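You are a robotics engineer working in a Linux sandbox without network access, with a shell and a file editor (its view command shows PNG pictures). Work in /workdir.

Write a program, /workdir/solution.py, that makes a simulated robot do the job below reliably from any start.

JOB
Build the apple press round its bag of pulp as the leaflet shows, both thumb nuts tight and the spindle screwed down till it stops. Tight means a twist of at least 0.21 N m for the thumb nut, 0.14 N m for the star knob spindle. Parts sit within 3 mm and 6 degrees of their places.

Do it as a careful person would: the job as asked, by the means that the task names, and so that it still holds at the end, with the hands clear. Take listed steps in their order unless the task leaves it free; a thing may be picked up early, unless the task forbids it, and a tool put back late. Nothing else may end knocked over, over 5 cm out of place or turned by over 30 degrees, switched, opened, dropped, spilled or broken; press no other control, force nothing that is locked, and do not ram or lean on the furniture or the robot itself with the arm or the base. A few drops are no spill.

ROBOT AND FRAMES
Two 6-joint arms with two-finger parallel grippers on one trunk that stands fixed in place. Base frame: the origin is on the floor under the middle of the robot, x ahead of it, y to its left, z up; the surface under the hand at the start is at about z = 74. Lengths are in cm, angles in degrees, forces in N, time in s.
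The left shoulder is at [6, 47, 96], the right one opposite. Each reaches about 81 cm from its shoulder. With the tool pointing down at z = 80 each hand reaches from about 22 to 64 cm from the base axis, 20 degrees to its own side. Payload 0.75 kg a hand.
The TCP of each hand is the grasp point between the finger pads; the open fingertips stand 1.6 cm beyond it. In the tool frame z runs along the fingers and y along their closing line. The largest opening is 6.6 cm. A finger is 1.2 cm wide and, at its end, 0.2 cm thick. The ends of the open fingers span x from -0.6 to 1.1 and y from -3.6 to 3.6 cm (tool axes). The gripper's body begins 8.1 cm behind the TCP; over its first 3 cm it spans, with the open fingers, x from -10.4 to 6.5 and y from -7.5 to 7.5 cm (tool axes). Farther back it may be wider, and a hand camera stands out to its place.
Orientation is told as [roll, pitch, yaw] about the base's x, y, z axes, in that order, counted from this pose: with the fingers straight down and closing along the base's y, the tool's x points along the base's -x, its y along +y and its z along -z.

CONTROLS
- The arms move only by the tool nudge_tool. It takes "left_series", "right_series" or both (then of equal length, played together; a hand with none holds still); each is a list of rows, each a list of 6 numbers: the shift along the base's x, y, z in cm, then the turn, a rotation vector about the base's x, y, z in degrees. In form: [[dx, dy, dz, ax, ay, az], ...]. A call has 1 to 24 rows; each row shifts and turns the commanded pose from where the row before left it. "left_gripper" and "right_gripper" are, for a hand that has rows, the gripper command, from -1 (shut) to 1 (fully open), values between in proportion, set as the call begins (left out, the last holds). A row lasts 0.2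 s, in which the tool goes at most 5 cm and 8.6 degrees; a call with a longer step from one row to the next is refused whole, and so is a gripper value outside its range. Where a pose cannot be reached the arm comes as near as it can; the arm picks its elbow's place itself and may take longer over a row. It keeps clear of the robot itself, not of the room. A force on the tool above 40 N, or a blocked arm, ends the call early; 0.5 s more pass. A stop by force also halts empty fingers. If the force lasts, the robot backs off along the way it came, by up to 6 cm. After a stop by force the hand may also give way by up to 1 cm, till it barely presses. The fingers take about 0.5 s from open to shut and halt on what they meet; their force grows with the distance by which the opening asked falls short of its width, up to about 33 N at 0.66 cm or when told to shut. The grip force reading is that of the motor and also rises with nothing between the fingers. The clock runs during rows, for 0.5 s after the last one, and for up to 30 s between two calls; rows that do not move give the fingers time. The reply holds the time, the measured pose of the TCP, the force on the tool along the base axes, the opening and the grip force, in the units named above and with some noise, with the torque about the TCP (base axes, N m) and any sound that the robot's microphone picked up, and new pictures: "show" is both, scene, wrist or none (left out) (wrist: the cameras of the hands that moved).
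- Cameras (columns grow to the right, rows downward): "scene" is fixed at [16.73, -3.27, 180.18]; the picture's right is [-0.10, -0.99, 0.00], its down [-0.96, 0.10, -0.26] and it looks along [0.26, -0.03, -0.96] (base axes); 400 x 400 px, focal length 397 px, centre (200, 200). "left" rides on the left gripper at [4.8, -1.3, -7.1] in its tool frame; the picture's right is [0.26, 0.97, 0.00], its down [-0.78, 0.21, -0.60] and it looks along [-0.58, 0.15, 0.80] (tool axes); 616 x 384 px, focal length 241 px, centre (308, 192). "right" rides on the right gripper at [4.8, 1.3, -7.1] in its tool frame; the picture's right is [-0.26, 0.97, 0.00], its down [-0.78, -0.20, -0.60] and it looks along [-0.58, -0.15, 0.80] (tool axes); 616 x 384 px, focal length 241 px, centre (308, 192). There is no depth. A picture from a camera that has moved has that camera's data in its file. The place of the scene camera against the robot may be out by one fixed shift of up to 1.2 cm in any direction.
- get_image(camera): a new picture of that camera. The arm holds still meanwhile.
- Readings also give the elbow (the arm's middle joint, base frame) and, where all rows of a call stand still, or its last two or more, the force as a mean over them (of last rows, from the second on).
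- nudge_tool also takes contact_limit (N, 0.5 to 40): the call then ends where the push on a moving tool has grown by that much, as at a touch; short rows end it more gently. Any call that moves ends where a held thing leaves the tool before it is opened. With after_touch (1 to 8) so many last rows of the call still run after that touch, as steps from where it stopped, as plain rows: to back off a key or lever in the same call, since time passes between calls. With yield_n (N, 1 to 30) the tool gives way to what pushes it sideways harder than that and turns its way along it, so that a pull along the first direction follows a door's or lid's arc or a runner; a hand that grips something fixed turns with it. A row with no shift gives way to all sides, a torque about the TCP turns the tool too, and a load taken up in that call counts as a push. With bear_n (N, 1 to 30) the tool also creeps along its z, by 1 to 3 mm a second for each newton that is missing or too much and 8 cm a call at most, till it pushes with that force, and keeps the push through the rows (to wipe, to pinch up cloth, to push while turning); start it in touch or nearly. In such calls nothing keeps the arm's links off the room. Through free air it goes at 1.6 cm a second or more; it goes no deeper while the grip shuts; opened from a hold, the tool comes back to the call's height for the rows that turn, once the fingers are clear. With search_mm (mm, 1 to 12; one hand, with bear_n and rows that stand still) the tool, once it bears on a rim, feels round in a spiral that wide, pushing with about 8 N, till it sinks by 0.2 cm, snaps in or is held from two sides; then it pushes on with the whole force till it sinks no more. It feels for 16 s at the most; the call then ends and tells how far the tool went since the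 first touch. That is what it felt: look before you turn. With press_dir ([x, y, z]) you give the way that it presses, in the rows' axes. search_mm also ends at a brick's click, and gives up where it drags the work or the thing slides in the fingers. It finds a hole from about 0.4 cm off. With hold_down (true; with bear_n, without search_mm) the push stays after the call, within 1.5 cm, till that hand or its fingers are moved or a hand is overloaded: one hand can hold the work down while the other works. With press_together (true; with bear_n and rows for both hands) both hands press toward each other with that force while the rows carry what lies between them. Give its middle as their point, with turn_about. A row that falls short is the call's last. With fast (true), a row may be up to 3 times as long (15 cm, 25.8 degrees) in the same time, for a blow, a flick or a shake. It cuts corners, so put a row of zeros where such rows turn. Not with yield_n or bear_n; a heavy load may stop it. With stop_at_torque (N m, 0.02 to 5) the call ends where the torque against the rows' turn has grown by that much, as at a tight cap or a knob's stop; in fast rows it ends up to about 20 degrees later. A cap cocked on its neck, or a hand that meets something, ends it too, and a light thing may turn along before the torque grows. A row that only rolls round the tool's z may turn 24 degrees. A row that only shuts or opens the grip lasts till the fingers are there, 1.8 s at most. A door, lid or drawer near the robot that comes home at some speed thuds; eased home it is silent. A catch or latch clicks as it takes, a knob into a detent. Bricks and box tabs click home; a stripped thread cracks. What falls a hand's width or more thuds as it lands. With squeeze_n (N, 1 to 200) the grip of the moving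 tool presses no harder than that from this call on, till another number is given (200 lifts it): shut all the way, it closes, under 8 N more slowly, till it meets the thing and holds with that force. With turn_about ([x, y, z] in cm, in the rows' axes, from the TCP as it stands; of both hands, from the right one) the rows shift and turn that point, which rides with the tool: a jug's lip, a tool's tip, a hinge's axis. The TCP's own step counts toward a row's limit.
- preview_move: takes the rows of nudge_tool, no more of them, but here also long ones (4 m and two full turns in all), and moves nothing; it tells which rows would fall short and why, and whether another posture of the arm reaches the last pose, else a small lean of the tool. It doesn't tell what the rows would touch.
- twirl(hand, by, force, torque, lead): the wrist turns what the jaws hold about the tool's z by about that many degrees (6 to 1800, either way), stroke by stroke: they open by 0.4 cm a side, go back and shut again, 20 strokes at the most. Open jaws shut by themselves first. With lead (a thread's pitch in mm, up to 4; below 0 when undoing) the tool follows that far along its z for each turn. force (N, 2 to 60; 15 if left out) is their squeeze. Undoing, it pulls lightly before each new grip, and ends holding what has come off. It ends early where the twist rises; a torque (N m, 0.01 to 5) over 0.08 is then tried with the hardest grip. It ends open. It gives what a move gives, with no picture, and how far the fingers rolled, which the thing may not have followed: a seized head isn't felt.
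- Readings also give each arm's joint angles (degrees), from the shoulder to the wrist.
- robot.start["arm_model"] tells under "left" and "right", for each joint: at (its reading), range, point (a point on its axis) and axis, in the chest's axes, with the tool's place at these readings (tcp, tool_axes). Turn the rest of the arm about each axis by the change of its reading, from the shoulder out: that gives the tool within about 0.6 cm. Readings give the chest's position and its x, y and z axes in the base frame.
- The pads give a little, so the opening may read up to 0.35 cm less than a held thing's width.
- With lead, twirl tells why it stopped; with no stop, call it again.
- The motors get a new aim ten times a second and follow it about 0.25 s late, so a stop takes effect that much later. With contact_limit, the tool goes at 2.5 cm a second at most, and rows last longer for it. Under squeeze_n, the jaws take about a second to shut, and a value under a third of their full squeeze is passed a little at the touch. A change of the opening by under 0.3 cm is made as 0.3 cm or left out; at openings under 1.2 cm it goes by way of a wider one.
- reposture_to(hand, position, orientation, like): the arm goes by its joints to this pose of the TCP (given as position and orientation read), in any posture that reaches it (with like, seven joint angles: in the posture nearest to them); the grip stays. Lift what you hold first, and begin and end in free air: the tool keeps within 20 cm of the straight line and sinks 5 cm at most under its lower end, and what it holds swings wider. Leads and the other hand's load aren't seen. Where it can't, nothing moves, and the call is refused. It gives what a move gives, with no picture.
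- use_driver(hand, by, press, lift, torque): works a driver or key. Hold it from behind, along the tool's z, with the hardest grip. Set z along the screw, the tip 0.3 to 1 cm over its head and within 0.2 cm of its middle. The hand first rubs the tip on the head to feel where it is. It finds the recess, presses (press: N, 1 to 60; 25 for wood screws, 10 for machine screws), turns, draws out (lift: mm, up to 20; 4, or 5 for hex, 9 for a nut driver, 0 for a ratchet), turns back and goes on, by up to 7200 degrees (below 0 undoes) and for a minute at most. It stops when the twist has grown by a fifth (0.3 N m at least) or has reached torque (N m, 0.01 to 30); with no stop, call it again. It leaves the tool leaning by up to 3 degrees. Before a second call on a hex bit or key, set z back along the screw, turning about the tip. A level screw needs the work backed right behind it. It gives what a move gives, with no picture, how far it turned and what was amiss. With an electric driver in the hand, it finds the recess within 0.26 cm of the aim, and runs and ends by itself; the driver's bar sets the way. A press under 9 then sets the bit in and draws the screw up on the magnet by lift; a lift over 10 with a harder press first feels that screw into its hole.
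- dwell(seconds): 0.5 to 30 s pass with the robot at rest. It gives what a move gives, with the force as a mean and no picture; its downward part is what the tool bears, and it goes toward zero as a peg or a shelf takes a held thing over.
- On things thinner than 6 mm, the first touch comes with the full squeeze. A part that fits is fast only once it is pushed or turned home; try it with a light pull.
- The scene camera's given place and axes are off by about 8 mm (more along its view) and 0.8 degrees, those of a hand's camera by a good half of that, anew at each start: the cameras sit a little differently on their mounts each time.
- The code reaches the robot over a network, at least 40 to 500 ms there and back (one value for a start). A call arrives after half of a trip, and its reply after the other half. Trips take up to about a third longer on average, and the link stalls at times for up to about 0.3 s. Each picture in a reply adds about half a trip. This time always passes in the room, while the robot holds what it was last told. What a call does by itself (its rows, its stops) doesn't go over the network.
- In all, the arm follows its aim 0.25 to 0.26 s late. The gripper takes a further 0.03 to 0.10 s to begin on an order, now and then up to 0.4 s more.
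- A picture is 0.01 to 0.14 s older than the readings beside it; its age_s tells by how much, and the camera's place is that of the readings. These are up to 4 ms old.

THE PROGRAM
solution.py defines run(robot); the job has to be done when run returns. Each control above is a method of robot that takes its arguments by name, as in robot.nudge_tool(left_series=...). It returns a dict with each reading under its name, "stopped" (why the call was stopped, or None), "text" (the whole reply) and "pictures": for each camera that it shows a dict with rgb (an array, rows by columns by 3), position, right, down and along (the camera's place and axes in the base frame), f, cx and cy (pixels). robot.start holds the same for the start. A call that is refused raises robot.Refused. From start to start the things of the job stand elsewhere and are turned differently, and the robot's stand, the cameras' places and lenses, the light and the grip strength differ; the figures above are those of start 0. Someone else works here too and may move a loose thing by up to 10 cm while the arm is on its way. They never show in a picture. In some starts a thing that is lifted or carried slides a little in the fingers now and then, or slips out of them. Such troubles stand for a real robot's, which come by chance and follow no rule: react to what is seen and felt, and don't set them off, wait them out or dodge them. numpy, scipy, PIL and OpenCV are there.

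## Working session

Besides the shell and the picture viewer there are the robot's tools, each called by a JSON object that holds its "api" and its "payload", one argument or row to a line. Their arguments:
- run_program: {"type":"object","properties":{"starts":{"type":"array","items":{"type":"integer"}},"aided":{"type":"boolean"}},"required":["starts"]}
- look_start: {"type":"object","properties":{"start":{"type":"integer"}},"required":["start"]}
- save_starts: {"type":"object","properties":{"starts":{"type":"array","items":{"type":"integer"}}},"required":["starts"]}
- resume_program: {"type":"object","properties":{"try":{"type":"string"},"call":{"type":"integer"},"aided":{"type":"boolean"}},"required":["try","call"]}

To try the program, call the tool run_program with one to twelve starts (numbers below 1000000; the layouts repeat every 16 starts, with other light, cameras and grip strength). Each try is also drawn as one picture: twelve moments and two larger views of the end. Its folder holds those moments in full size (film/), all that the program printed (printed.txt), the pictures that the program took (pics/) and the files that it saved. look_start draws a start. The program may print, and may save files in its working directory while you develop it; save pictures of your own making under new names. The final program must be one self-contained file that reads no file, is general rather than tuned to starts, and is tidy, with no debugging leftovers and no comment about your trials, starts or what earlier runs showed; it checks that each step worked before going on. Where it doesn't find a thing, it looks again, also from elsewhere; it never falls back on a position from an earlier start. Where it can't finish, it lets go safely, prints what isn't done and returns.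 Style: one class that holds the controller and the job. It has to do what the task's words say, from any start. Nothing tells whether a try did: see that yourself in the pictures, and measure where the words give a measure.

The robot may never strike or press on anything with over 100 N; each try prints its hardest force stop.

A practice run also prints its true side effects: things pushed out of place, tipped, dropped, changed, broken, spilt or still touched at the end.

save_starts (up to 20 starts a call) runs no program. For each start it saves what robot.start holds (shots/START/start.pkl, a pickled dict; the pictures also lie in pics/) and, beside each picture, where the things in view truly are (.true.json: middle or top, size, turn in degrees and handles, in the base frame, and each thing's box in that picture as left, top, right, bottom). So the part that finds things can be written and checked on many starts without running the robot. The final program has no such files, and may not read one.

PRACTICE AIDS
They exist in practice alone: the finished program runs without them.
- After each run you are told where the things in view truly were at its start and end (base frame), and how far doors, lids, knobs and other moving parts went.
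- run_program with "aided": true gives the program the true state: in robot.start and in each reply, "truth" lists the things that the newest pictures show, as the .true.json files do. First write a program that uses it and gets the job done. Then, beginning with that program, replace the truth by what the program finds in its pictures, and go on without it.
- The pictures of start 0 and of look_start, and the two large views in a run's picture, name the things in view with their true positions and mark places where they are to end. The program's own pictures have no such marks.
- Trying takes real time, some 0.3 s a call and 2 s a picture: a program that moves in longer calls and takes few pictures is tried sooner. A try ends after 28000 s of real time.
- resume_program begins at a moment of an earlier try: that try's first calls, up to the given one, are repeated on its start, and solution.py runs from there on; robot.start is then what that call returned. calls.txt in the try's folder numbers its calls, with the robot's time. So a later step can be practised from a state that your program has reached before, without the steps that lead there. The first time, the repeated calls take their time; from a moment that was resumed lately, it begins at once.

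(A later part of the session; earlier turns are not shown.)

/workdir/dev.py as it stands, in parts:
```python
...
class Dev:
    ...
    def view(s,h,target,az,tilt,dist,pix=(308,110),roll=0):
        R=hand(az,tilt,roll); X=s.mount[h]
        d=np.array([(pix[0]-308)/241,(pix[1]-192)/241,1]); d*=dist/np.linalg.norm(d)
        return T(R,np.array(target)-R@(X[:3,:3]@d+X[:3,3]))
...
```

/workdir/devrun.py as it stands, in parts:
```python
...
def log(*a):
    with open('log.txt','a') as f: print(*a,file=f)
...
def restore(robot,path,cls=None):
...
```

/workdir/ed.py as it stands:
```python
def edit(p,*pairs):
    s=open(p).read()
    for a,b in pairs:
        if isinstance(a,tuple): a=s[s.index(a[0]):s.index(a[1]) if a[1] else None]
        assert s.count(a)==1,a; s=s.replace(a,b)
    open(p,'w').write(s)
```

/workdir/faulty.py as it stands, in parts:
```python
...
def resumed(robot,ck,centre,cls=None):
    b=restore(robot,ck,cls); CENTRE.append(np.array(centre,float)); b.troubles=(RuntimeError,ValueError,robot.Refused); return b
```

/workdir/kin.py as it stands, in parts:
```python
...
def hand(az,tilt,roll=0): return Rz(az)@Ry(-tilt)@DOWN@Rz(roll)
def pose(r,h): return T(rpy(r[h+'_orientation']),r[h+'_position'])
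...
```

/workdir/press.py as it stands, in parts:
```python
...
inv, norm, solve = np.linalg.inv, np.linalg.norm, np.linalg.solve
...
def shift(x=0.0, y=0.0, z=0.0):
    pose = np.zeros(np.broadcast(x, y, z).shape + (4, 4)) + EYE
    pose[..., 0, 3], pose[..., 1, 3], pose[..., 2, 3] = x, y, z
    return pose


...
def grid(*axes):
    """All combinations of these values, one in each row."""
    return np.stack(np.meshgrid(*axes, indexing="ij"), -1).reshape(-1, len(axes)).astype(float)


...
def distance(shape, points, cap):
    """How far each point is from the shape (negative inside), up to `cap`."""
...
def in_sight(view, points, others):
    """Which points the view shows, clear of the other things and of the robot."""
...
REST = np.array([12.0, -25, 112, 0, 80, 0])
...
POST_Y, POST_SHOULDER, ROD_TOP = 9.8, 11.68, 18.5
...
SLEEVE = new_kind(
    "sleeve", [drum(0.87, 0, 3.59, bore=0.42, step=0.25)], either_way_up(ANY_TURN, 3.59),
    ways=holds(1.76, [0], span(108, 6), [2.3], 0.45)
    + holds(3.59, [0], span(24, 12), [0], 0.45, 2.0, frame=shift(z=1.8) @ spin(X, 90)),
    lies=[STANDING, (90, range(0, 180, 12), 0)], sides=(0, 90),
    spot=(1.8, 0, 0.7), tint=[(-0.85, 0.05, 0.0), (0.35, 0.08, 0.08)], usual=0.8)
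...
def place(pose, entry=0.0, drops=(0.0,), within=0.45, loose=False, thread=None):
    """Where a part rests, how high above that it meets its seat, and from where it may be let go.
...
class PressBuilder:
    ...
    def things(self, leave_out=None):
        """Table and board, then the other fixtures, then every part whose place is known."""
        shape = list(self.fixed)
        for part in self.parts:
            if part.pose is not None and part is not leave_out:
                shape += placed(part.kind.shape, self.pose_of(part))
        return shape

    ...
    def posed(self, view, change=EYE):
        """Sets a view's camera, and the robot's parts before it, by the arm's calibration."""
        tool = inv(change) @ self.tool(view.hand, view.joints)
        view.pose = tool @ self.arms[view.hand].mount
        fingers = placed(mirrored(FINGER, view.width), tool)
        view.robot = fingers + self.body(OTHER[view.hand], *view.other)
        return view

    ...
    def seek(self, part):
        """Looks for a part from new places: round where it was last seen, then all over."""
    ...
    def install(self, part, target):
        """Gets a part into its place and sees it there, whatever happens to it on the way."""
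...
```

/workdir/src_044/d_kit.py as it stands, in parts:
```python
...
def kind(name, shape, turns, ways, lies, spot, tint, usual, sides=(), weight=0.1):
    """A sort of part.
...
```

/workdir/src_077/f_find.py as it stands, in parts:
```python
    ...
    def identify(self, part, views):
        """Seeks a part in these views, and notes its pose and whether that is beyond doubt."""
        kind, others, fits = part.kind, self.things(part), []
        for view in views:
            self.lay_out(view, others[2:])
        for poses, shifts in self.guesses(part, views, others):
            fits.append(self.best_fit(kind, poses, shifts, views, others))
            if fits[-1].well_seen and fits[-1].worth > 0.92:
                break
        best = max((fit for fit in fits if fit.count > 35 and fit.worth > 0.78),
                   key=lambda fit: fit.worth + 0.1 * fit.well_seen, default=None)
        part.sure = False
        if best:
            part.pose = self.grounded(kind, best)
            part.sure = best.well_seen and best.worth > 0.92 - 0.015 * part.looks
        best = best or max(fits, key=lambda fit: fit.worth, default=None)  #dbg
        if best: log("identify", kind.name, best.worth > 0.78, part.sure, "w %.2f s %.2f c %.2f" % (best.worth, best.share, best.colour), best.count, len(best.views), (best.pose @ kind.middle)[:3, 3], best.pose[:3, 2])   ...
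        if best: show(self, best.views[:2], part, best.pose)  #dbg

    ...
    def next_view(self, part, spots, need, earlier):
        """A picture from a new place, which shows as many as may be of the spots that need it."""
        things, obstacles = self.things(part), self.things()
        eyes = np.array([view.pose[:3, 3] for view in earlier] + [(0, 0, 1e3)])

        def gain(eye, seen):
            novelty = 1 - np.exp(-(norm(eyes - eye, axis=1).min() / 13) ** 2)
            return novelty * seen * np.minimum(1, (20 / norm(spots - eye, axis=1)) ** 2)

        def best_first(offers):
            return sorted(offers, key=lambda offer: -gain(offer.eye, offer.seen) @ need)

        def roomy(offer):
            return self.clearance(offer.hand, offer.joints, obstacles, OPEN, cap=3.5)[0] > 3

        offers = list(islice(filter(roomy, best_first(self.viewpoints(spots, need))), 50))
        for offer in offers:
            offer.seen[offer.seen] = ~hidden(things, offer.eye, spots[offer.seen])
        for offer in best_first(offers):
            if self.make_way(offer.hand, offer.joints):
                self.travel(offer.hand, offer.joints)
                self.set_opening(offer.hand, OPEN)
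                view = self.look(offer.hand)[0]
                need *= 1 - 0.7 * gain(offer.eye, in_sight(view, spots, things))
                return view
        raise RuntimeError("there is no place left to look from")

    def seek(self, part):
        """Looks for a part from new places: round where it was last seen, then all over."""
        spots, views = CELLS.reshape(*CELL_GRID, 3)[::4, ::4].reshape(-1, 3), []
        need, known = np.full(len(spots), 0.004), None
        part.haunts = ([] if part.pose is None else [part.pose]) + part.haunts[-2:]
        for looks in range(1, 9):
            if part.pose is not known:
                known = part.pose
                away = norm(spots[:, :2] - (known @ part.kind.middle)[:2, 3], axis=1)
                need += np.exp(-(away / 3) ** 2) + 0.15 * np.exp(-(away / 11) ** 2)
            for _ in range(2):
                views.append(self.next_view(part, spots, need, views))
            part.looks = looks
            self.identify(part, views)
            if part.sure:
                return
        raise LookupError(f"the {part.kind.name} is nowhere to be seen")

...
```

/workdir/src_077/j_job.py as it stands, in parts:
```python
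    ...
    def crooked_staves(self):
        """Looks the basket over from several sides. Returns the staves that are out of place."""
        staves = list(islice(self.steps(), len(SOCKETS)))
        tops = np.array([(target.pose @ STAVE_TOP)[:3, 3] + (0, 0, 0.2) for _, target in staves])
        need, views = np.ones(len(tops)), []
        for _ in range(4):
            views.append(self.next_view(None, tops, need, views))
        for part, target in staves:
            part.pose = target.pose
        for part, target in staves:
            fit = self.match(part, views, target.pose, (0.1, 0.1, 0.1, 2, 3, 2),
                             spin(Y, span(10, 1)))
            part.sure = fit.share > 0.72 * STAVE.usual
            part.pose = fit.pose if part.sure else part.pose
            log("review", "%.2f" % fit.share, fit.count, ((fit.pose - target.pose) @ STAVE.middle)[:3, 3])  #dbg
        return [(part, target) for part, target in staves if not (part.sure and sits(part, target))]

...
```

```bash
cd /workdir; ls runs/077_start158/pics | wc -l; ls runs/077_start158/pics | tail -40 | grep png | tr '\n' ' '; tail -5 runs/077_start158/calls.txt | cut -c1-200; cat dev_solution.py; grep -n "identify sleeve" runs/0{54,56,57,63,66,67}_start{78,94,110,126,142}/log.txt 2>/dev/null | cut -c1-200
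```

```text
460
916_right.png 932_left.png 933_right.png 940_left.png 941_right.png 944_left.png 945_right.png 952_left.png 953_right.png 956_left.png 957_right.png 961_right.png 974_left.png 975_right.png 982_left.png 983_right.png 989_left.png 990_right.png 993_left.png 994_right.png 1103 2369.9 s nudge_tool
1104 2370.9 s reposture_to
1105 2376.5 s nudge_tool
1106 2377.9 s nudge_tool
1107 2378.9 s reposture_to
import sys; sys.path.insert(0,'/workdir')
from devrun import *
@guard
def run(robot):
    PressBuilder(Proxy(robot)).build()
runs/056_start110/log.txt:56:identify sleeve True False w 0.87 s 0.71 c 0.56 276 5 [ 3.1  17.61  2.67] [ 0.   -0.01  1.  ]
runs/056_start110/log.txt:59:identify sleeve False False w 0.74 s 0.61 c 0.46 231 4 [-16.97  31.23   2.86] [-0.  0.  1.]
runs/056_start110/log.txt:775:identify sleeve True False w 1.00 s 0.81 c 0.68 59 1 [-17.1   31.35   2.57] [ 0.04 -0.04  1.  ]
runs/056_start110/log.txt:780:identify sleeve True True w 0.92 s 0.76 c 0.57 213 3 [-16.92  31.2    2.68] [ 0. -0.  1.]
runs/056_start110/log.txt:818:identify sleeve True False w 0.81 s 0.63 c 0.62 42 1 [  8.67 -29.6    1.92] [ 0.05  1.   -0.08]
runs/056_start110/log.txt:823:identify sleeve True False w 0.86 s 0.66 c 0.72 55 3 [  9.36 -29.95   1.53] [ 0.01  0.98 -0.18]
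runs/056_start110/log.txt:828:identify sleeve False False w 0.74 s 0.52 c 0.75 116 5 [  9.33 -28.61   1.5 ] [-0.03  1.    0.02]
runs/056_start110/log.txt:833:identify sleeve False False w 0.77 s 0.59 c 0.63 105 5 [  9.38 -30.18   1.45] [-0.02  1.   -0.02]
runs/056_start110/log.txt:838:identify sleeve True False w 0.83 s 0.67 c 0.58 116 2 [ 3.13 17.63  2.62] [-0.02 -0.02  1.  ]
runs/056_start110/log.txt:843:identify sleeve True True w 0.93 s 0.75 c 0.62 260 4 [ 3.1  17.59  2.66] [0.01 0.01 1.  ]
runs/063_start126/log.txt:56:identify sleeve True True w 0.97 s 0.78 c 0.68 213 4 [-16.91  31.2    2.69] [ 0.01 -0.01  1.  ]
runs/063_start126/log.txt:59:identify sleeve True True w 0.94 s 0.75 c 0.67 283 5 [ 3.08 17.54  2.63] [0.01 0.04 1.  ]
runs/067_start142/log.txt:56:identify sleeve True False w 0.90 s 0.70 c 0.69 322 5 [ 3.09 17.6   2.72] [-0.    0.02  1.  ]
runs/067_start142/log.txt:59:identify sleeve True False w 0.83 s 0.65 c 0.61 212 3 [-16.92  31.19   2.69] [0. 0. 1.]
runs/067_start142/log.txt:873:identify sleeve True True w 0.91 s 0.71 c 0.68 143 2 [-16.92  31.23   2.69] [ 0.   -0.01  1.  ]
runs/067_start142/log.txt:905:identify sleeve True True w 0.92 s 0.71 c 0.73 116 2 [ 3.11 17.56  2.69] [-0.01  0.03  1.  ]
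```

View /workdir/runs/077_start158/film.png

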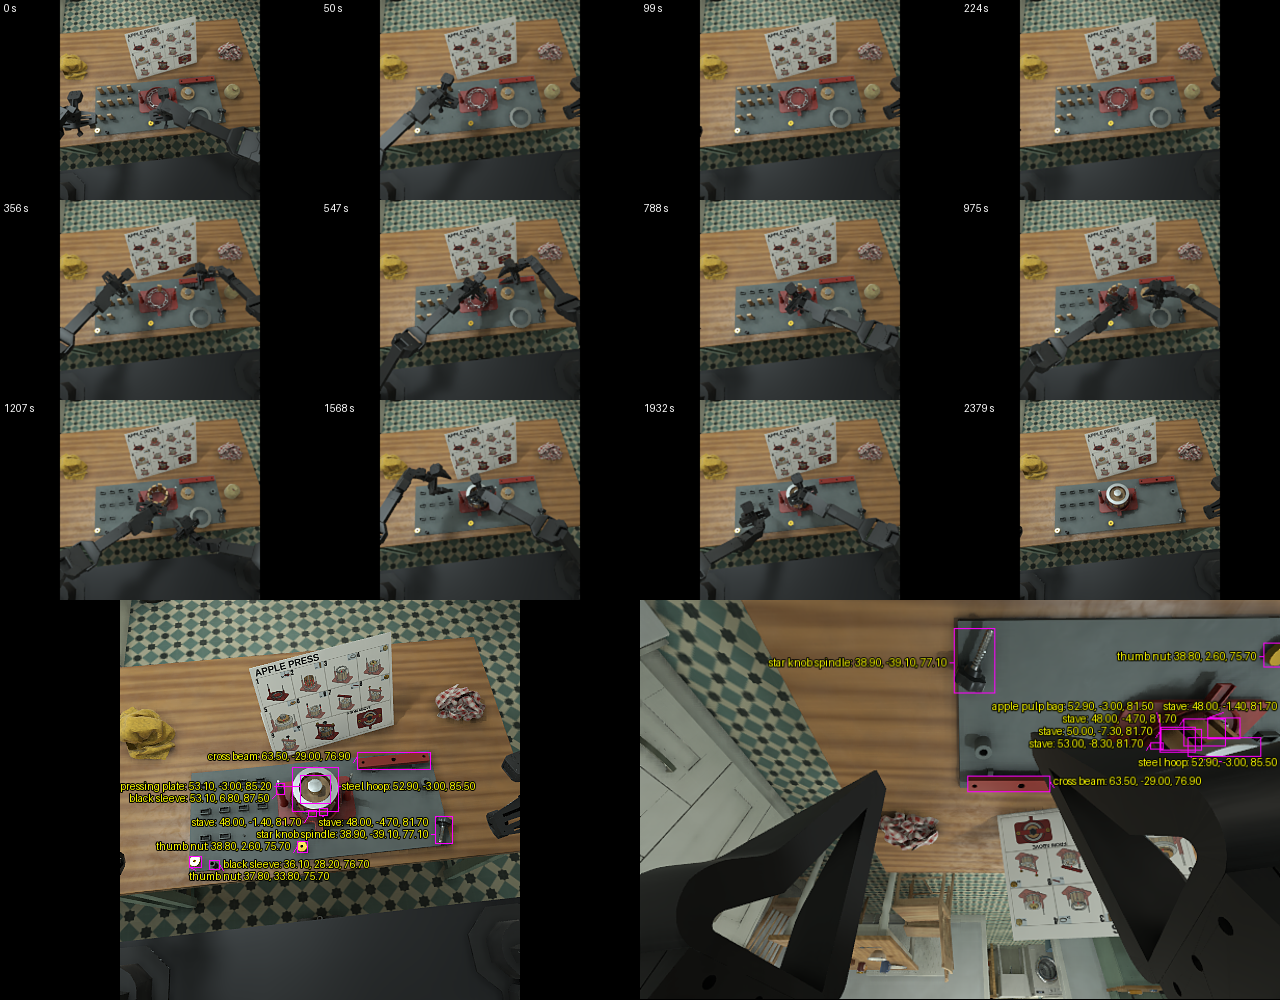

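```bash
cd /workdir; cp dev_solution.py solution.py
```

```text
(no output)
```

{"api": "run_program", "payload": {
  "starts": [158],
  "aided": true
}}

```text
start 158: the program ran to its end; ended at 2049 s after 952 calls; force stops 0; side effects: none; picture: runs/078_start158/film.png
truly, at the start (base frame, cm): stave middle [61.5, 31.0, 79.1], turned -90.0 degrees; stave middle [61.5, 25.2, 79.1], turned -90.0 degrees; stave middle [61.5, 19.4, 79.1], turned -90.0 degrees; stave middle [61.5, 13.6, 79.1], turned -90.0 degrees; stave middle [53.0, 31.0, 79.1], turned -90.0 degrees; stave middle [53.0, 25.2, 79.1], turned -90.0 degrees; stave middle [53.0, 19.4, 79.1], turned -90.0 degrees; stave middle [53.0, 13.6, 79.1], turned -90.0 degrees; stave middle [44.5, 31.0, 79.1], turned -90.0 degrees; stave middle [44.5, 25.2, 79.1], turned -90.0 degrees; steel hoop middle [39.3, -26.9, 75.8], turned -69.0 degrees; apple pulp bag middle [53.4, -49.5, 78.0], turned 62.0 degrees; pressing plate middle [55.5, -22.0, 76.8], turned -90.0 degrees; cross beam middle [63.5, -29.0, 76.9], turned -90.0 degrees; black sleeve middle [36.1, 28.2, 76.7], turned 2.0 degrees; thumb nut middle [37.8, 33.8, 75.7], turned 71.0 degrees
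truly, at the end (base frame, cm): stave middle [58.0, -4.6, 81.7], turned -108.0 degrees; stave middle [56.2, -7.3, 81.7], turned -144.0 degrees; stave middle [56.1, 1.2, 81.7], turned -37.0 degrees; stave middle [53.0, -8.4, 81.7], turned 180.0 degrees; stave middle [53.1, 2.3, 81.7], turned 0.0 degrees; stave middle [49.9, -7.3, 81.7], turned -35.0 degrees; stave middle [50.0, 1.3, 81.7], turned -144.0 degrees; stave middle [48.0, -4.7, 81.7], turned -72.0 degrees; stave middle [48.0, -1.4, 81.7], turned -108.0 degrees; steel hoop middle [53.0, -3.1, 85.5], turned 10.0 degrees; apple pulp bag middle [53.0, -2.9, 81.5], turned 141.0 degrees; pressing plate middle [53.0, -3.1, 85.2], turned -141.0 degrees; cross beam middle [63.5, -29.0, 76.9], turned -90.0 degrees; black sleeve middle [56.1, 14.6, 76.7], turned -44.0 degrees; black sleeve middle [53.0, 6.8, 87.5], turned 84.0 degrees; thumb nut middle [37.8, 33.8, 75.7], turned 71.0 degrees
Stopped: the sleeve is nowhere to be seen. Not done: sleeve, beam, nut, nut, spindle.
```

```bash
cd /workdir; grep -n "identify\|STEP 1[2-9]\|TROUBLE\|GIVE" -A0 runs/078_start158/log.txt | cut -c1-170
```

```text
42:identify beam True True w 1.11 s 0.91 c 0.77 860 5 [ 10.53 -26.03   2.87] [-0.01 -0.    1.  ]
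--
45:identify plate True True w 1.06 s 0.81 c 0.62 628 5 [  2.49 -19.03   2.79] [-0.02  0.    1.  ]
--
48:identify bag True True w 1.21 s 0.77 c 0.80 457 5 [  0.43 -46.61   4.04] [-0.  0.  1.]
--
51:identify hoop True True w 1.00 s 0.76 c 0.48 742 5 [-13.74 -23.93   1.72] [ 0.01 -0.    1.  ]
--
54:identify spindle True True w 1.01 s 0.66 c 0.55 486 5 [-14.14 -36.19   2.97] [ 0.93 -0.37  0.01]
--
56:identify sleeve True False w 0.87 s 0.66 c 0.70 117 5 [  9.27 -34.87   1.52] [-0.04  1.    0.05]
--
59:identify sleeve True False w 0.86 s 0.74 c 0.41 147 3 [-16.97  31.22   2.93] [0.01 0.01 1.  ]
--
62:identify nut True True w 0.99 s 0.75 c 0.78 230 3 [-15.21  36.76   1.64] [-0.03  0.01  1.  ]
--
64:identify nut True True w 0.94 s 0.76 c 0.58 338 5 [-14.2    5.63   1.77] [-0.03 -0.05  1.  ]
--
615:STEP 12 plate
--
653:STEP 13 sleeve
--
656:identify sleeve True True w 0.96 s 0.82 c 0.51 141 2 [-16.9   31.22   2.7 ] [-0.01 -0.01  1.  ]
--
685:STEP 14 sleeve
--
688:identify sleeve True False w 0.85 s 0.62 c 0.77 14 1 [-18.18 -44.75   0.78] [0.93 0.36 0.08]
--
693:identify sleeve True False w 0.85 s 0.62 c 0.77 14 1 [-18.18 -44.75   0.78] [0.93 0.36 0.08]
--
698:identify sleeve False False w 0.68 s 0.52 c 0.54 99 5 [  1.51 -34.37   2.02] [-0.05 -0.03 -1.  ]
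--
703:identify sleeve False False w 0.68 s 0.49 c 0.64 122 5 [  9.38 -26.53   1.43] [-0.03  1.   -0.01]
--
708:identify sleeve False False w 0.68 s 0.50 c 0.63 144 5 [  9.36 -28.77   1.51] [ 0.04  1.   -0.03]
--
713:identify sleeve False False w 0.70 s 0.51 c 0.67 124 5 [  9.38 -26.26   1.41] [-0.05  1.    0.06]
--
718:identify sleeve False False w 0.71 s 0.50 c 0.73 135 5 [  9.4  -26.32   1.38] [-0.03  1.    0.06]
--
723:identify sleeve False False w 0.72 s 0.51 c 0.72 145 5 [  9.41 -28.7    1.44] [-0.02  1.   -0.03]
--
726:GIVE UP the sleeve is nowhere to be seen
```

```bash
cd /workdir; sed -n '/def look(/,/def wake/p' src/e_ctl.py | head -120; sed -n 683,730p runs/078_start158/log.txt | cut -c1-150; ls runs/078_start158/pics | sort -n | tail -40 | tr '\n' ' '; cat runs/078_start158/pics/$(ls runs/078_start158/pics | sort -n | grep json | tail -2 | head -1) | cut -c1-600; grep CHECKPOINT runs/078_start158/log.txt | tail -3
```

```text
    def look(self, *hands):
        """New pictures from these hands, each of which also refines the arm's calibration."""
        views = [self.snap(hand) for hand in hands]
        for view in views:
            fit = self.close_fix(view)
            if fit:
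                self.learn(view, fit)
                self.posed(view, fit.change)
                self.calibrate(view.hand, 1)
        return views

    def sight_poses(self, hand, target, headings, tilts, ranges):
        """Tool poses from which the camera has the target in the free part of its picture."""
        heading, tilt, away = grid(headings, tilts, ranges).T
        to_target = np.asarray(target) - self.ends(hand)[0][:3, 3]
        poses = pointing(heading + np.degrees(np.arctan2(to_target[Y], to_target[X])), tilt)
        reach = self.arms[hand].mount[:3, 3] + away[:, None] * SIGHT
        poses[:, :3, 3] = target - (poses[:, :3, :3] @ reach[..., None])[..., 0]
        return poses

    # -- getting one's bearings

    def wake(self):
   TRUE sleeve free 2 [ 0.   9.8 13.5] minus est [0.02 0.   0.06] 0 yaw 84.0 140.0
CHECKPOINT step13 874 cpu 173 clock 1672.4
STEP 14 sleeve
  fix right 0.7 234 [ 0.    0.05 -0.02  0.04  0.04  0.06] 
  fix right 0.68 70 [ 0.01  0.03 -0.01 -0.01  0.01  0.01] 
identify sleeve True False w 0.85 s 0.62 c 0.77 14 1 [-18.18 -44.75   0.78] [0.93 0.36 0.08]
  [s95 call 883]
   TRUE sleeve free 1 [ 0.   9.8 13.5] minus est [18.18 54.55 12.72] 0 yaw 84.0 22.6
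  fix right 0.74 173 [ 0.05  0.02  0.02  0.12  0.01 -0.08] 
  fix right 0.75 62 [ 0.03 -0.01  0.01  0.    0.01  0.01] 
identify sleeve True False w 0.85 s 0.62 c 0.77 14 1 [-18.18 -44.75   0.78] [0.93 0.36 0.08]
  [s96 call 894]
   TRUE sleeve free 1 [ 0.   9.8 13.5] minus est [18.18 54.55 12.72] 0 yaw 84.0 22.6
  fix right 0.84 84 [ 0.02  0.02  0.   -0.03  0.04  0.02] 
  fix right 0.76 102 [ 0.03  0.03 -0.01 -0.01  0.02 -0.01] 
identify sleeve False False w 0.68 s 0.52 c 0.54 99 5 [  1.51 -34.37   2.02] [-0.05 -0.03 -1.  ]
  [s97 call 904]
   TRUE sleeve free 2 [ 0.   9.8 13.5] minus est [-1.51 44.17 11.48] 0 yaw 84.0 98.9
  fix right 0.67 18 [-0.   -0.02 -0.01  0.01 -0.01  0.01] 
  fix right 0.7 75 [ 0.07 -0.01  0.    0.06  0.   -0.  ] 
identify sleeve False False w 0.68 s 0.49 c 0.64 122 5 [  9.38 -26.53   1.43] [-0.03  1.   -0.01]
  [s98 call 912]
   TRUE sleeve free 2 [ 0.   9.8 13.5] minus est [-9.38 36.33 12.07] 0 yaw 84.0 114.2
  fix right 0.82 59 [ 0.03 -0.02  0.    0.02  0.02  0.02] 
  fix right 0.81 38 [ 0.01 -0.01 -0.02  0.01  0.01 -0.02] 
identify sleeve False False w 0.68 s 0.50 c 0.63 144 5 [  9.36 -28.77   1.51] [ 0.04  1.   -0.03]
  [s99 call 921]
   TRUE sleeve free 2 [ 0.   9.8 13.5] minus est [-9.36 38.57 11.99] 0 yaw 84.0 82.7
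  fix right 0.68 63 [ 0.01  0.    0.   -0.01  0.01 -0.01] 
  fix right 0.7 321 [ 0.02 -0.01  0.01  0.02  0.04  0.05] 
identify sleeve False False w 0.70 s 0.51 c 0.67 124 5 [  9.38 -26.26   1.41] [-0.05  1.    0.06]
  [s100 call 930]
   TRUE sleeve free 2 [ 0.   9.8 13.5] minus est [-9.38 36.06 12.09] 0 yaw 84.0 94.7
  fix right 0.56 79 [ 0.06 -0.01  0.01  0.06  0.05  0.01] 
  fix right 0.79 82 [ 0.02  0.01  0.01 -0.02  0.03  0.04] 
identify sleeve False False w 0.71 s 0.50 c 0.73 135 5 [  9.4  -26.32   1.38] [-0.03  1.    0.06]
  [s101 call 939]
   TRUE sleeve free 2 [ 0.   9.8 13.5] minus est [-9.4  36.12 12.12] 0 yaw 84.0 92.8
  fix right 0.71 192 [ 0.03  0.02  0.02  0.06 -0.02 -0.11] 
  fix right 0.69 175 [-0.   -0.05  0.01 -0.04  0.01 -0.04] 
identify sleeve False False w 0.72 s 0.51 c 0.72 145 5 [  9.41 -28.7    1.44] [-0.02  1.   -0.03]
  [s102 call 948]
   TRUE sleeve free 2 [ 0.   9.8 13.5] minus est [-9.41 38.5  12.06] 0 yaw 84.0 89.2
GIVE UP the sleeve is nowhere to be seen
END calls 952 wall 1223 cpu 466
931_right.json 931_right.png 932_left.json 932_left.png 935_right.json 935_right.png 936_left.json 936_left.png 940_right.json 940_right.png 945_right.json 945_right.png 951_right.json 951_right.png 957_right.json 957_right.png 962_right.json 962_right.png 967_right.json 967_right.png 972_right.json 972_right.png 976_right.json 976_right.png 981_right.json 981_right.png 985_right.json 985_right.png 990_right.json 990_right.png 995_right.json 995_right.png 999_right.json 999_right.png 1004_right.json 1004_right.png 1010_right.json 1010_right.png 1014_right.json 1014_right.png {"position": [47.15, -57.68, 85.66], "right": [-0.5566, 0.7973, 0.2334], "down": [0.1313, -0.1929, 0.9724], "along": [0.8203, 0.5719, 0.0027], "f": 240.9, "cx": 308.0, "cy": 192.0, "age_s":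 0.088}
CHECKPOINT step11 788 cpu 161 clock 1516.7
CHECKPOINT step12 828 cpu 167 clock 1584.8
CHECKPOINT step13 874 cpu 173 clock 1672.4
```

```bash
cd /workdir; ls runs/077_start158/pics | grep png | sort -n | tail -20 | tr '\n' ' '; python - <<'E'
from ed import edit
edit('src/f_find.py',
(('''        need, known = np.full(len(spots), 0.004), None
''','''            part.looks = looks
'''),'''        near, anywhere, known = np.full(len(spots), 0.004), np.ones(len(spots)), None
        part.haunts = ([] if part.pose is None else [part.pose]) + part.haunts[-2:]
        for looks in range(1, 11):
            if part.pose is not known:
                known = part.pose
                away = norm(spots[:, :2] - (known @ part.kind.middle)[:2, 3], axis=1)
                near += np.exp(-(away / 3) ** 2) + 0.15 * np.exp(-(away / 11) ** 2)
            for need in (near, near) if looks < 3 else (near, anywhere, anywhere):
                views.append(self.next_view(part, spots, need, views))
'''),
('0.92 - 0.015 * part.looks','0.92 - 0.012 * part.looks'))
E
sed -n '/def seek/,/def find_leaflet/p' src/f_find.py; ./build.sh
```

```text
1092_right.png 1093_left.png 1096_right.png 1097_left.png 1101_right.png 1106_right.png 1112_right.png 1116_right.png 1120_right.png 1125_right.png 1129_right.png 1135_right.png 1139_right.png 1143_right.png 1147_right.png 1151_right.png 1156_right.png 1160_right.png 1164_right.png 1169_left.png     def seek(self, part):
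        """Looks for a part from new places: round where it was last seen, then all over."""
        spots, views = CELLS.reshape(*CELL_GRID, 3)[::4, ::4].reshape(-1, 3), []
        near, anywhere, known = np.full(len(spots), 0.004), np.ones(len(spots)), None
        part.haunts = ([] if part.pose is None else [part.pose]) + part.haunts[-2:]
        for looks in range(1, 11):
            if part.pose is not known:
                known = part.pose
                away = norm(spots[:, :2] - (known @ part.kind.middle)[:2, 3], axis=1)
                near += np.exp(-(away / 3) ** 2) + 0.15 * np.exp(-(away / 11) ** 2)
            for need in (near, near) if looks < 3 else (near, anywhere, anywhere):
                views.append(self.next_view(part, spots, need, views))
            part.looks = looks
            self.identify(part, views)
            if part.sure:
                return
        raise LookupError(f"the {part.kind.name} is nowhere to be seen")

    def find_leaflet(self, views):
undefined set() unused set()
unknown attrs set() 2116 lines
```

```bash
cd /workdir; export OMP_NUM_THREADS=1 OPENBLAS_NUM_THREADS=1; sed -n '/def posed(/,/def close_fix/p' src/e_ctl.py | head -50; sed -n '/def make_way(/,/def go_to/p' src/e_ctl.py | head -40;  sed -n '/def snap(/,/^$/p' src/e_ctl.py
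```

```text
    def posed(self, view, change=EYE):
        """Sets a view's camera, and the robot's parts before it, by the arm's calibration."""
        tool = inv(change) @ self.tool(view.hand, view.joints)
        view.pose = tool @ self.arms[view.hand].mount
        fingers = placed(mirrored(FINGER, view.width), tool)
        view.robot = fingers + self.body(OTHER[view.hand], *view.other)
        return view

    def fix(self, view, doubt, start=EYE, reaches=(2, 1.5, 1, 1)):
        """Places a camera by the edges of the fixtures."""
        others = placed(self.things()[len(self.fixed):], start)
        fit = align(placed(self.fixed, start), view.pose, [view], others, doubt, reaches)
        fit.change = fit.change @ start
        return fit

    def learn(self, view, fit):
        """Keeps a camera fix for the arm's calibration."""
        firm = fit.firmness + 1e-3 * np.eye(6)
        rest = solve(firm, fit.six / np.square(fit.doubt)).clip(-0.5, 0.5)
        camera = inv(fit.change) @ view.pose @ inv(motion(rest))
        weight = np.linalg.cholesky(inv(inv(firm) + FIX_NOISE)).T
        self.arms[view.hand].fixes.append((view.joints, camera, weight))

    def calibrate(self, hand, rounds):
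        """Fits joint offsets and the poses of shoulder and tool to the camera fixes."""
        arm = self.arms[hand]
        joints, cameras, weights = [np.array(column) for column in zip(*arm.fixes)]

        def misses(calibration):
            six = six_of(inv(cameras) @ self.tool(hand, joints, calibration) @ arm.mount)
            return (weights @ six[..., None])[..., 0]

        for _ in range(rounds):
            miss = misses(arm.calibration)
            trust = 1 / np.sqrt(1 + (miss ** 2).mean(1, keepdims=True) / 4)
            rates = np.array([((misses(arm.calibration + 0.01 * way) - miss) * trust).ravel() / 0.01
                              for way in np.eye(18)])
            prior = 1 / CALIBRATION_DOUBT ** 2
            pull = rates @ (miss * trust).ravel() + prior * arm.calibration
            arm.calibration = arm.calibration - solve(rates @ rates.T + np.diag(prior), pull)

    def close_fix(self, view):
    def make_way(self, hand, goal):
        """Way points to these joint readings, or None. The other arm gives way if it has to."""
        other = OTHER[hand]
        for margin in 1.8, 1.2, 0.6, 0.25:
            stops = self.route(hand, goal, margin)
            if stops is None and norm(self.arms[other].joints - REST) > 5:
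                self.run_through(other, self.route(other, REST, margin) or [])
                stops = self.route(hand, goal, margin)
            if stops is not None:
                log("margin", margin) if margin < 1 else None  #dbg
                return stops
        return None

    def travel(self, hand, goal):
        """Takes the arm through free air to these joint readings."""
        stops = self.make_way(hand, goal) if slack(goal) > -6 else None
        if stops is None:
            raise RuntimeError(f"there is no free way for the {hand} arm")
        self.run_through(hand, stops)
        self.sync(hand)

    def go_to(self, hand, tool):
    def snap(self, hand):
        """A picture from a hand's camera, posed by the readings that come with it."""
        view = view_of(self.nudge(hand, STILL, show="wrist")["pictures"][hand])
        arm, other = self.arms[hand], self.arms[OTHER[hand]]
        view.hand, view.joints, view.width = hand, arm.joints, arm.width
        view.other = other.joints, other.width
        return self.posed(view)
```

```bash
cd /workdir; export OMP_NUM_THREADS=1 OPENBLAS_NUM_THREADS=1; cat > t72.py <<'E'
from devrun import *
press.log=lambda *a:None; press.show=lambda *a:None
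class Dry(PressBuilder):
    def make_way(s,hand,goal): return [goal]
    def travel(s,hand,goal): s.arms[hand].joints=goal
    def set_opening(s,*a): pass
    def look(s,hand):
        a=s.arms[hand]; v=Rec(rgb=np.zeros((384,616,3),np.uint8),f=241,centre=np.array([307.5,191.5]),hand=hand,joints=a.joints,width=6.6,other=(REST,6.6))
        return [s.posed(v)]
    def identify(s,part,views):
        P=grid(np.arange(-21,18,1.5),np.arange(-50,46,1.5),[2.0]); P=P[distance(s.things(part)[2:],P,2)>1.2]
        n=sum(in_sight(v,P,s.things(part))&(norm(P-v.pose[:3,3],axis=1)<33) for v in views)
        print(part.looks,''.join(v.hand[0] for v in views),'seen once %.2f twice %.2f'%((n>0).mean(),(n>1).mean()),flush=True); part.sure=False; s.last=P,n
for ck in sys.argv[1:]:
    b=restore(None,ck,Dry)
    part=[p for p in b.parts if p.kind is SLEEVE and not p.sure][0] if '158' in ck else [p for p in b.parts if p.kind is SLEEVE][0]
    try: b.seek(part)
    except LookupError: pass
    P,n=b.last; print(P[n==0][:,:2].tolist()[:40])
E
time python t72.py runs/078_start158/step13.ck runs/066_start137/step12.ck
```

```text
1 rr seen once 0.19 twice 0.07
2 rrrr seen once 0.24 twice 0.15
3 rrrrrrl seen once 0.53 twice 0.19
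4 rrrrrrlrrr seen once 0.64 twice 0.29
5 rrrrrrlrrrrrr seen once 0.76 twice 0.38
6 rrrrrrlrrrrrrrll seen once 0.83 twice 0.42
7 rrrrrrlrrrrrrrllrll seen once 0.90 twice 0.59
8 rrrrrrlrrrrrrrllrllrlr seen once 0.91 twice 0.65
9 rrrrrrlrrrrrrrllrllrlrrlr seen once 0.91 twice 0.66
10 rrrrrrlrrrrrrrllrllrlrrlrrrr seen once 0.94 twice 0.74
[[-15.0, 40.0], [-15.0, 41.5], [-15.0, 43.0], [-15.0, 44.5], [-13.5, 41.5], [-13.5, 43.0], [-13.5, 44.5], [-12.0, 41.5], [-12.0, 43.0], [-10.5, 41.5], [-10.5, 43.0], [-9.0, 41.5], [-9.0, 43.0], [9.0, -9.5], [9.0, -8.0], [9.0, -6.5], [9.0, -5.0], [9.0, -3.5], [9.0, -2.0], [9.0, -0.5], [9.0, 1.0], [9.0, 2.5], [9.0, 4.0], [9.0, 8.5], [9.0, 10.0], [9.0, 11.5], [10.5, -12.5], [10.5, -9.5], [10.5, -8.0], [10.5, -6.5], [10.5, -5.0], [10.5, -3.5], [10.5, -2.0], [10.5, -0.5], [10.5, 1.0], [10.5, 2.5], [10.5, 4.0], [10.5, 7.0], [10.5, 8.5], [10.5, 10.0]]
1 ll seen once 0.17 twice 0.07
2 llll seen once 0.18 twice 0.12
3 llllllr seen once 0.31 twice 0.22
4 llllllrrrl seen once 0.45 twice 0.24
5 llllllrrrllrr seen once 0.68 twice 0.25
6 llllllrrrllrrlrr seen once 0.87 twice 0.34
7 llllllrrrllrrlrrlrr seen once 0.88 twice 0.53
8 llllllrrrllrrlrrlrrlrr seen once 0.92 twice 0.65
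9 llllllrrrllrrlrrlrrlrrllr seen once 0.93 twice 0.70
10 llllllrrrllrrlrrlrrlrrllrlll seen once 0.96 twice 0.73
[[-21.0, 2.5], [-21.0, 4.0], [-21.0, 5.5], [-21.0, 37.0], [-21.0, 38.5], [-21.0, 40.0], [-21.0, 43.0], [-21.0, 44.5], [-19.5, -35.0], [-19.5, -33.5], [-19.5, -32.0], [-19.5, -9.5], [-19.5, -8.0], [-19.5, -6.5], [-19.5, -5.0], [-19.5, 43.0], [-19.5, 44.5], [-18.0, -9.5], [-18.0, -8.0], [-18.0, -6.5], [-18.0, 43.0], [-18.0, 44.5], [-16.5, 43.0], [-13.5, -38.0], [-13.5, -36.5], [-12.0, -38.0], [-12.0, -36.5], [-10.5, -38.0], [-10.5, -36.5], [9.0, -2.0], [9.0, -0.5], [9.0, 1.0], [10.5, -2.0], [10.5, -0.5], [12.0, -3.5], [12.0, -2.0], [12.0, -0.5], [13.5, -5.0], [13.5, -3.5], [13.5, -2.0]]
real	0m19.438s
user	0m18.118s
sys	0m0.214s
```

```bash
cd /workdir; export OMP_NUM_THREADS=1 OPENBLAS_NUM_THREADS=1; python - <<'E'
from ed import edit
edit('src/f_find.py',
('''        """A picture from a new place, which shows as many as may be of the spots that need it."""
''','''        """A picture from a new place, which shows as many as may be of the spots that need it.

        The view also tells the share of each spot's need that is `left`.
        """
'''),
('''                need *= 1 - 0.7 * gain(offer.eye, in_sight(view, spots, things))
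''','''                view.left = 1 - 0.7 * gain(offer.eye, in_sight(view, spots, things))
'''),
('''        near, anywhere, known = np.full(len(spots), 0.004), np.ones(len(spots)), None
''','''        near, known = np.full(len(spots), 0.004), None
        anywhere = np.exp(-distance(self.fixed[1:2], spots, 30).clip(0, None) / 8)
'''),
('''                views.append(self.next_view(part, spots, need, views))
''','''                views.append(self.next_view(part, spots, need, views))
                near *= views[-1].left
                anywhere *= views[-1].left ** 3
'''))
edit('src/j_job.py',('''            views.append(self.next_view(None, tops, need, views))
''','''            views.append(self.next_view(None, tops, need, views))
            need *= views[-1].left
'''))
E
grep -n "next_view" src/*.py; ./build.sh; python t72.py runs/078_start158/step13.ck runs/066_start137/step12.ck runs/066_start130/step12.ck | cut -c1-400
```

```text
src/f_find.py:144:    def next_view(self, part, spots, need, earlier):
src/f_find.py:186:                views.append(self.next_view(part, spots, need, views))
src/j_job.py:23:            views.append(self.next_view(None, tops, need, views))
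undefined set() unused set()
unknown attrs set() 2123 lines
1 rr seen once 0.19 twice 0.07
2 rrrr seen once 0.24 twice 0.15
3 rrrrrll seen once 0.55 twice 0.19
4 rrrrrllrrl seen once 0.72 twice 0.28
5 rrrrrllrrlrlr seen once 0.84 twice 0.41
6 rrrrrllrrlrlrrrr seen once 0.89 twice 0.53
7 rrrrrllrrlrlrrrrrll seen once 0.91 twice 0.68
8 rrrrrllrrlrlrrrrrllrll seen once 0.92 twice 0.77
9 rrrrrllrrlrlrrrrrllrllrrr seen once 0.96 twice 0.82
10 rrrrrllrrlrlrrrrrllrllrrrrlr seen once 0.97 twice 0.88
[[-21.0, -50.0], [-21.0, -48.5], [-21.0, -47.0], [-21.0, 38.5], [-19.5, -50.0], [-19.5, -48.5], [-19.5, -47.0], [-19.5, 37.0], [9.0, -0.5], [9.0, 1.0], [9.0, 2.5], [10.5, -12.5], [10.5, -11.0], [10.5, -2.0], [10.5, -0.5], [10.5, 2.5], [10.5, 4.0], [12.0, -12.5], [12.0, -11.0], [12.0, -2.0], [12.0, -0.5], [12.0, 1.0], [12.0, 2.5], [12.0, 4.0], [13.5, -2.0], [13.5, -0.5], [13.5, 1.0], [13.5, 2.5], [
1 ll seen once 0.17 twice 0.07
2 llll seen once 0.18 twice 0.12
3 lllllrr seen once 0.47 twice 0.16
4 lllllrrrrr seen once 0.67 twice 0.29
5 lllllrrrrrlrl seen once 0.80 twice 0.42
6 lllllrrrrrlrllrl seen once 0.91 twice 0.49
7 lllllrrrrrlrllrllrr seen once 0.96 twice 0.62
8 lllllrrrrrlrllrllrrlrr seen once 0.97 twice 0.68
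9 lllllrrrrrlrllrllrrlrrlrl seen once 0.97 twice 0.80
10 lllllrrrrrlrllrllrrlrrlrllrr seen once 0.98 twice 0.86
[[-21.0, 23.5], [-21.0, 25.0], [-21.0, 26.5], [-21.0, 28.0], [-21.0, 29.5], [-21.0, 31.0], [-21.0, 32.5], [-21.0, 34.0], [-21.0, 35.5], [-21.0, 37.0], [-19.5, -36.5], [-19.5, -35.0], [-19.5, -33.5], [-19.5, 22.0], [-19.5, 23.5], [-19.5, 25.0], [-19.5, 26.5], [-19.5, 28.0], [-19.5, 29.5], [-19.5, 31.0], [-18.0, -36.5], [-18.0, -35.0], [-18.0, 23.5], [-18.0, 25.0], [-18.0, 26.5], [-16.5, 25.0], [-16
1 ll seen once 0.26 twice 0.13
2 lllr seen once 0.35 twice 0.19
3 lllrlrr seen once 0.57 twice 0.22
4 lllrlrrlrr seen once 0.73 twice 0.32
5 lllrlrrlrrlrr seen once 0.85 twice 0.41
6 lllrlrrlrrlrrlrr seen once 0.91 twice 0.56
7 lllrlrrlrrlrrlrrlrr seen once 0.93 twice 0.65
8 lllrlrrlrrlrrlrrlrrlrr seen once 0.98 twice 0.72
9 lllrlrrlrrlrrlrrlrrlrrlrl seen once 0.98 twice 0.74
10 lllrlrrlrrlrrlrrlrrlrrlrlrrl seen once 0.98 twice 0.78
[[-21.0, -50.0], [-21.0, -26.0], [-21.0, 41.5], [-21.0, 43.0], [-21.0, 44.5], [-19.5, 41.5], [-19.5, 43.0], [-19.5, 44.5], [-18.0, 44.5], [-16.5, -33.5], [-16.5, 44.5], [-15.0, -35.0], [-15.0, -33.5], [-13.5, -35.0], [-12.0, 43.0], [-12.0, 44.5], [-10.5, 43.0], [-10.5, 44.5], [-9.0, 44.5], [9.0, -0.5], [9.0, 1.0], [10.5, 1.0], [13.5, 44.5], [15.0, 43.0], [15.0, 44.5], [16.5, 41.5], [16.5, 43.0], [
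```

```bash
cd /workdir; cat > solution.py <<'E'
import sys; sys.path.insert(0,'/workdir')
from faulty import *
@guard
def run(robot):
    b=resumed(robot,'/workdir/runs/078_start158/step13.ck',[53,-3,74])
    part=[p for p in b.parts if p.kind is SLEEVE and not p.sure][0]
    b.install(part,place(shift(0, -POST_Y, POST_SHOULDER), ROD_TOP - POST_SHOULDER, (0, 1, 2))); log('INSTALLED')
E
```

```text
(no output)
```

{"api": "resume_program", "payload": {
  "try": "078_start158",
  "call": 874,
  "aided": true
}}

```text
start 158: the program ran to its end; ended at 1982 s after 113 calls; force stops 0; side effects: none; picture: runs/079_start158/film.png
truly, at the start (base frame, cm): stave middle [61.5, 31.0, 79.1], turned -90.0 degrees; stave middle [61.5, 25.2, 79.1], turned -90.0 degrees; stave middle [61.5, 19.4, 79.1], turned -90.0 degrees; stave middle [61.5, 13.6, 79.1], turned -90.0 degrees; stave middle [53.0, 31.0, 79.1], turned -90.0 degrees; stave middle [53.0, 25.2, 79.1], turned -90.0 degrees; stave middle [53.0, 19.4, 79.1], turned -90.0 degrees; stave middle [53.0, 13.6, 79.1], turned -90.0 degrees; stave middle [44.5, 31.0, 79.1], turned -90.0 degrees; stave middle [44.5, 25.2, 79.1], turned -90.0 degrees; steel hoop middle [39.3, -26.9, 75.8], turned -69.0 degrees; apple pulp bag middle [53.4, -49.5, 78.0], turned 62.0 degrees; pressing plate middle [55.5, -22.0, 76.8], turned -90.0 degrees; cross beam middle [63.5, -29.0, 76.9], turned -90.0 degrees; black sleeve middle [36.1, 28.2, 76.7], turned 2.0 degrees; thumb nut middle [37.8, 33.8, 75.7], turned 71.0 degrees
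truly, at the end (base frame, cm): stave middle [56.2, -7.3, 81.7], turned -144.0 degrees; stave middle [53.0, -8.4, 81.7], turned 180.0 degrees; stave middle [53.1, 2.3, 81.7], turned 0.0 degrees; stave middle [49.9, -7.3, 81.7], turned -35.0 degrees; stave middle [50.0, 1.3, 81.7], turned -144.0 degrees; stave middle [48.0, -4.7, 81.7], turned -72.0 degrees; stave middle [48.0, -1.4, 81.7], turned -108.0 degrees; steel hoop middle [53.0, -3.1, 85.5], turned 10.0 degrees; apple pulp bag middle [53.0, -2.9, 81.5], turned 141.0 degrees; pressing plate middle [53.0, -3.1, 85.2], turned -141.0 degrees; cross beam middle [63.5, -29.0, 76.9], turned -90.0 degrees; black sleeve middle [53.0, -12.8, 87.5], turned -48.0 degrees; black sleeve middle [53.0, 6.8, 87.5], turned 84.0 degrees; thumb nut middle [37.8, 33.8, 75.7], turned 71.0 degrees; thumb nut middle [38.8, 2.6, 75.7], turned 146.0 degrees; star knob spindle middle [38.9, -39.1, 77.1], turned 67.0 degrees
```

```bash
cd /workdir; grep -n "identify\|INSTALLED\|TROUBLE\|GIVE\|END\|Error" runs/079_start158/log.txt | cut -c1-170
```

```text
3:identify sleeve True False w 0.80 s 0.68 c 0.56 29 2 [ 11.25 -36.78   1.73] [ 0.05 -0.06  1.  ]
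8:identify sleeve False False w 0.77 s 0.54 c 0.79 12 1 [-18.24 -44.59   0.87] [0.98 0.21 0.02]
14:identify sleeve True False w 0.87 s 0.67 c 0.67 126 2 [ 3.11 17.56  2.63] [0.   0.02 1.  ]
20:identify sleeve True True w 0.88 s 0.68 c 0.70 198 3 [ 3.1  17.59  2.64] [-0.  0.  1.]
73:INSTALLED
74:END calls 987 wall 218 cpu 119
```

```bash
cd /workdir; ./build.sh; rm -rf src_080; cp -r src src_080; cp final.py final_080.py; cp final.py solution.py; awk 'length>100' solution.py | wc -l
```

```text
undefined set() unused set()
unknown attrs set() 2123 lines
0
```

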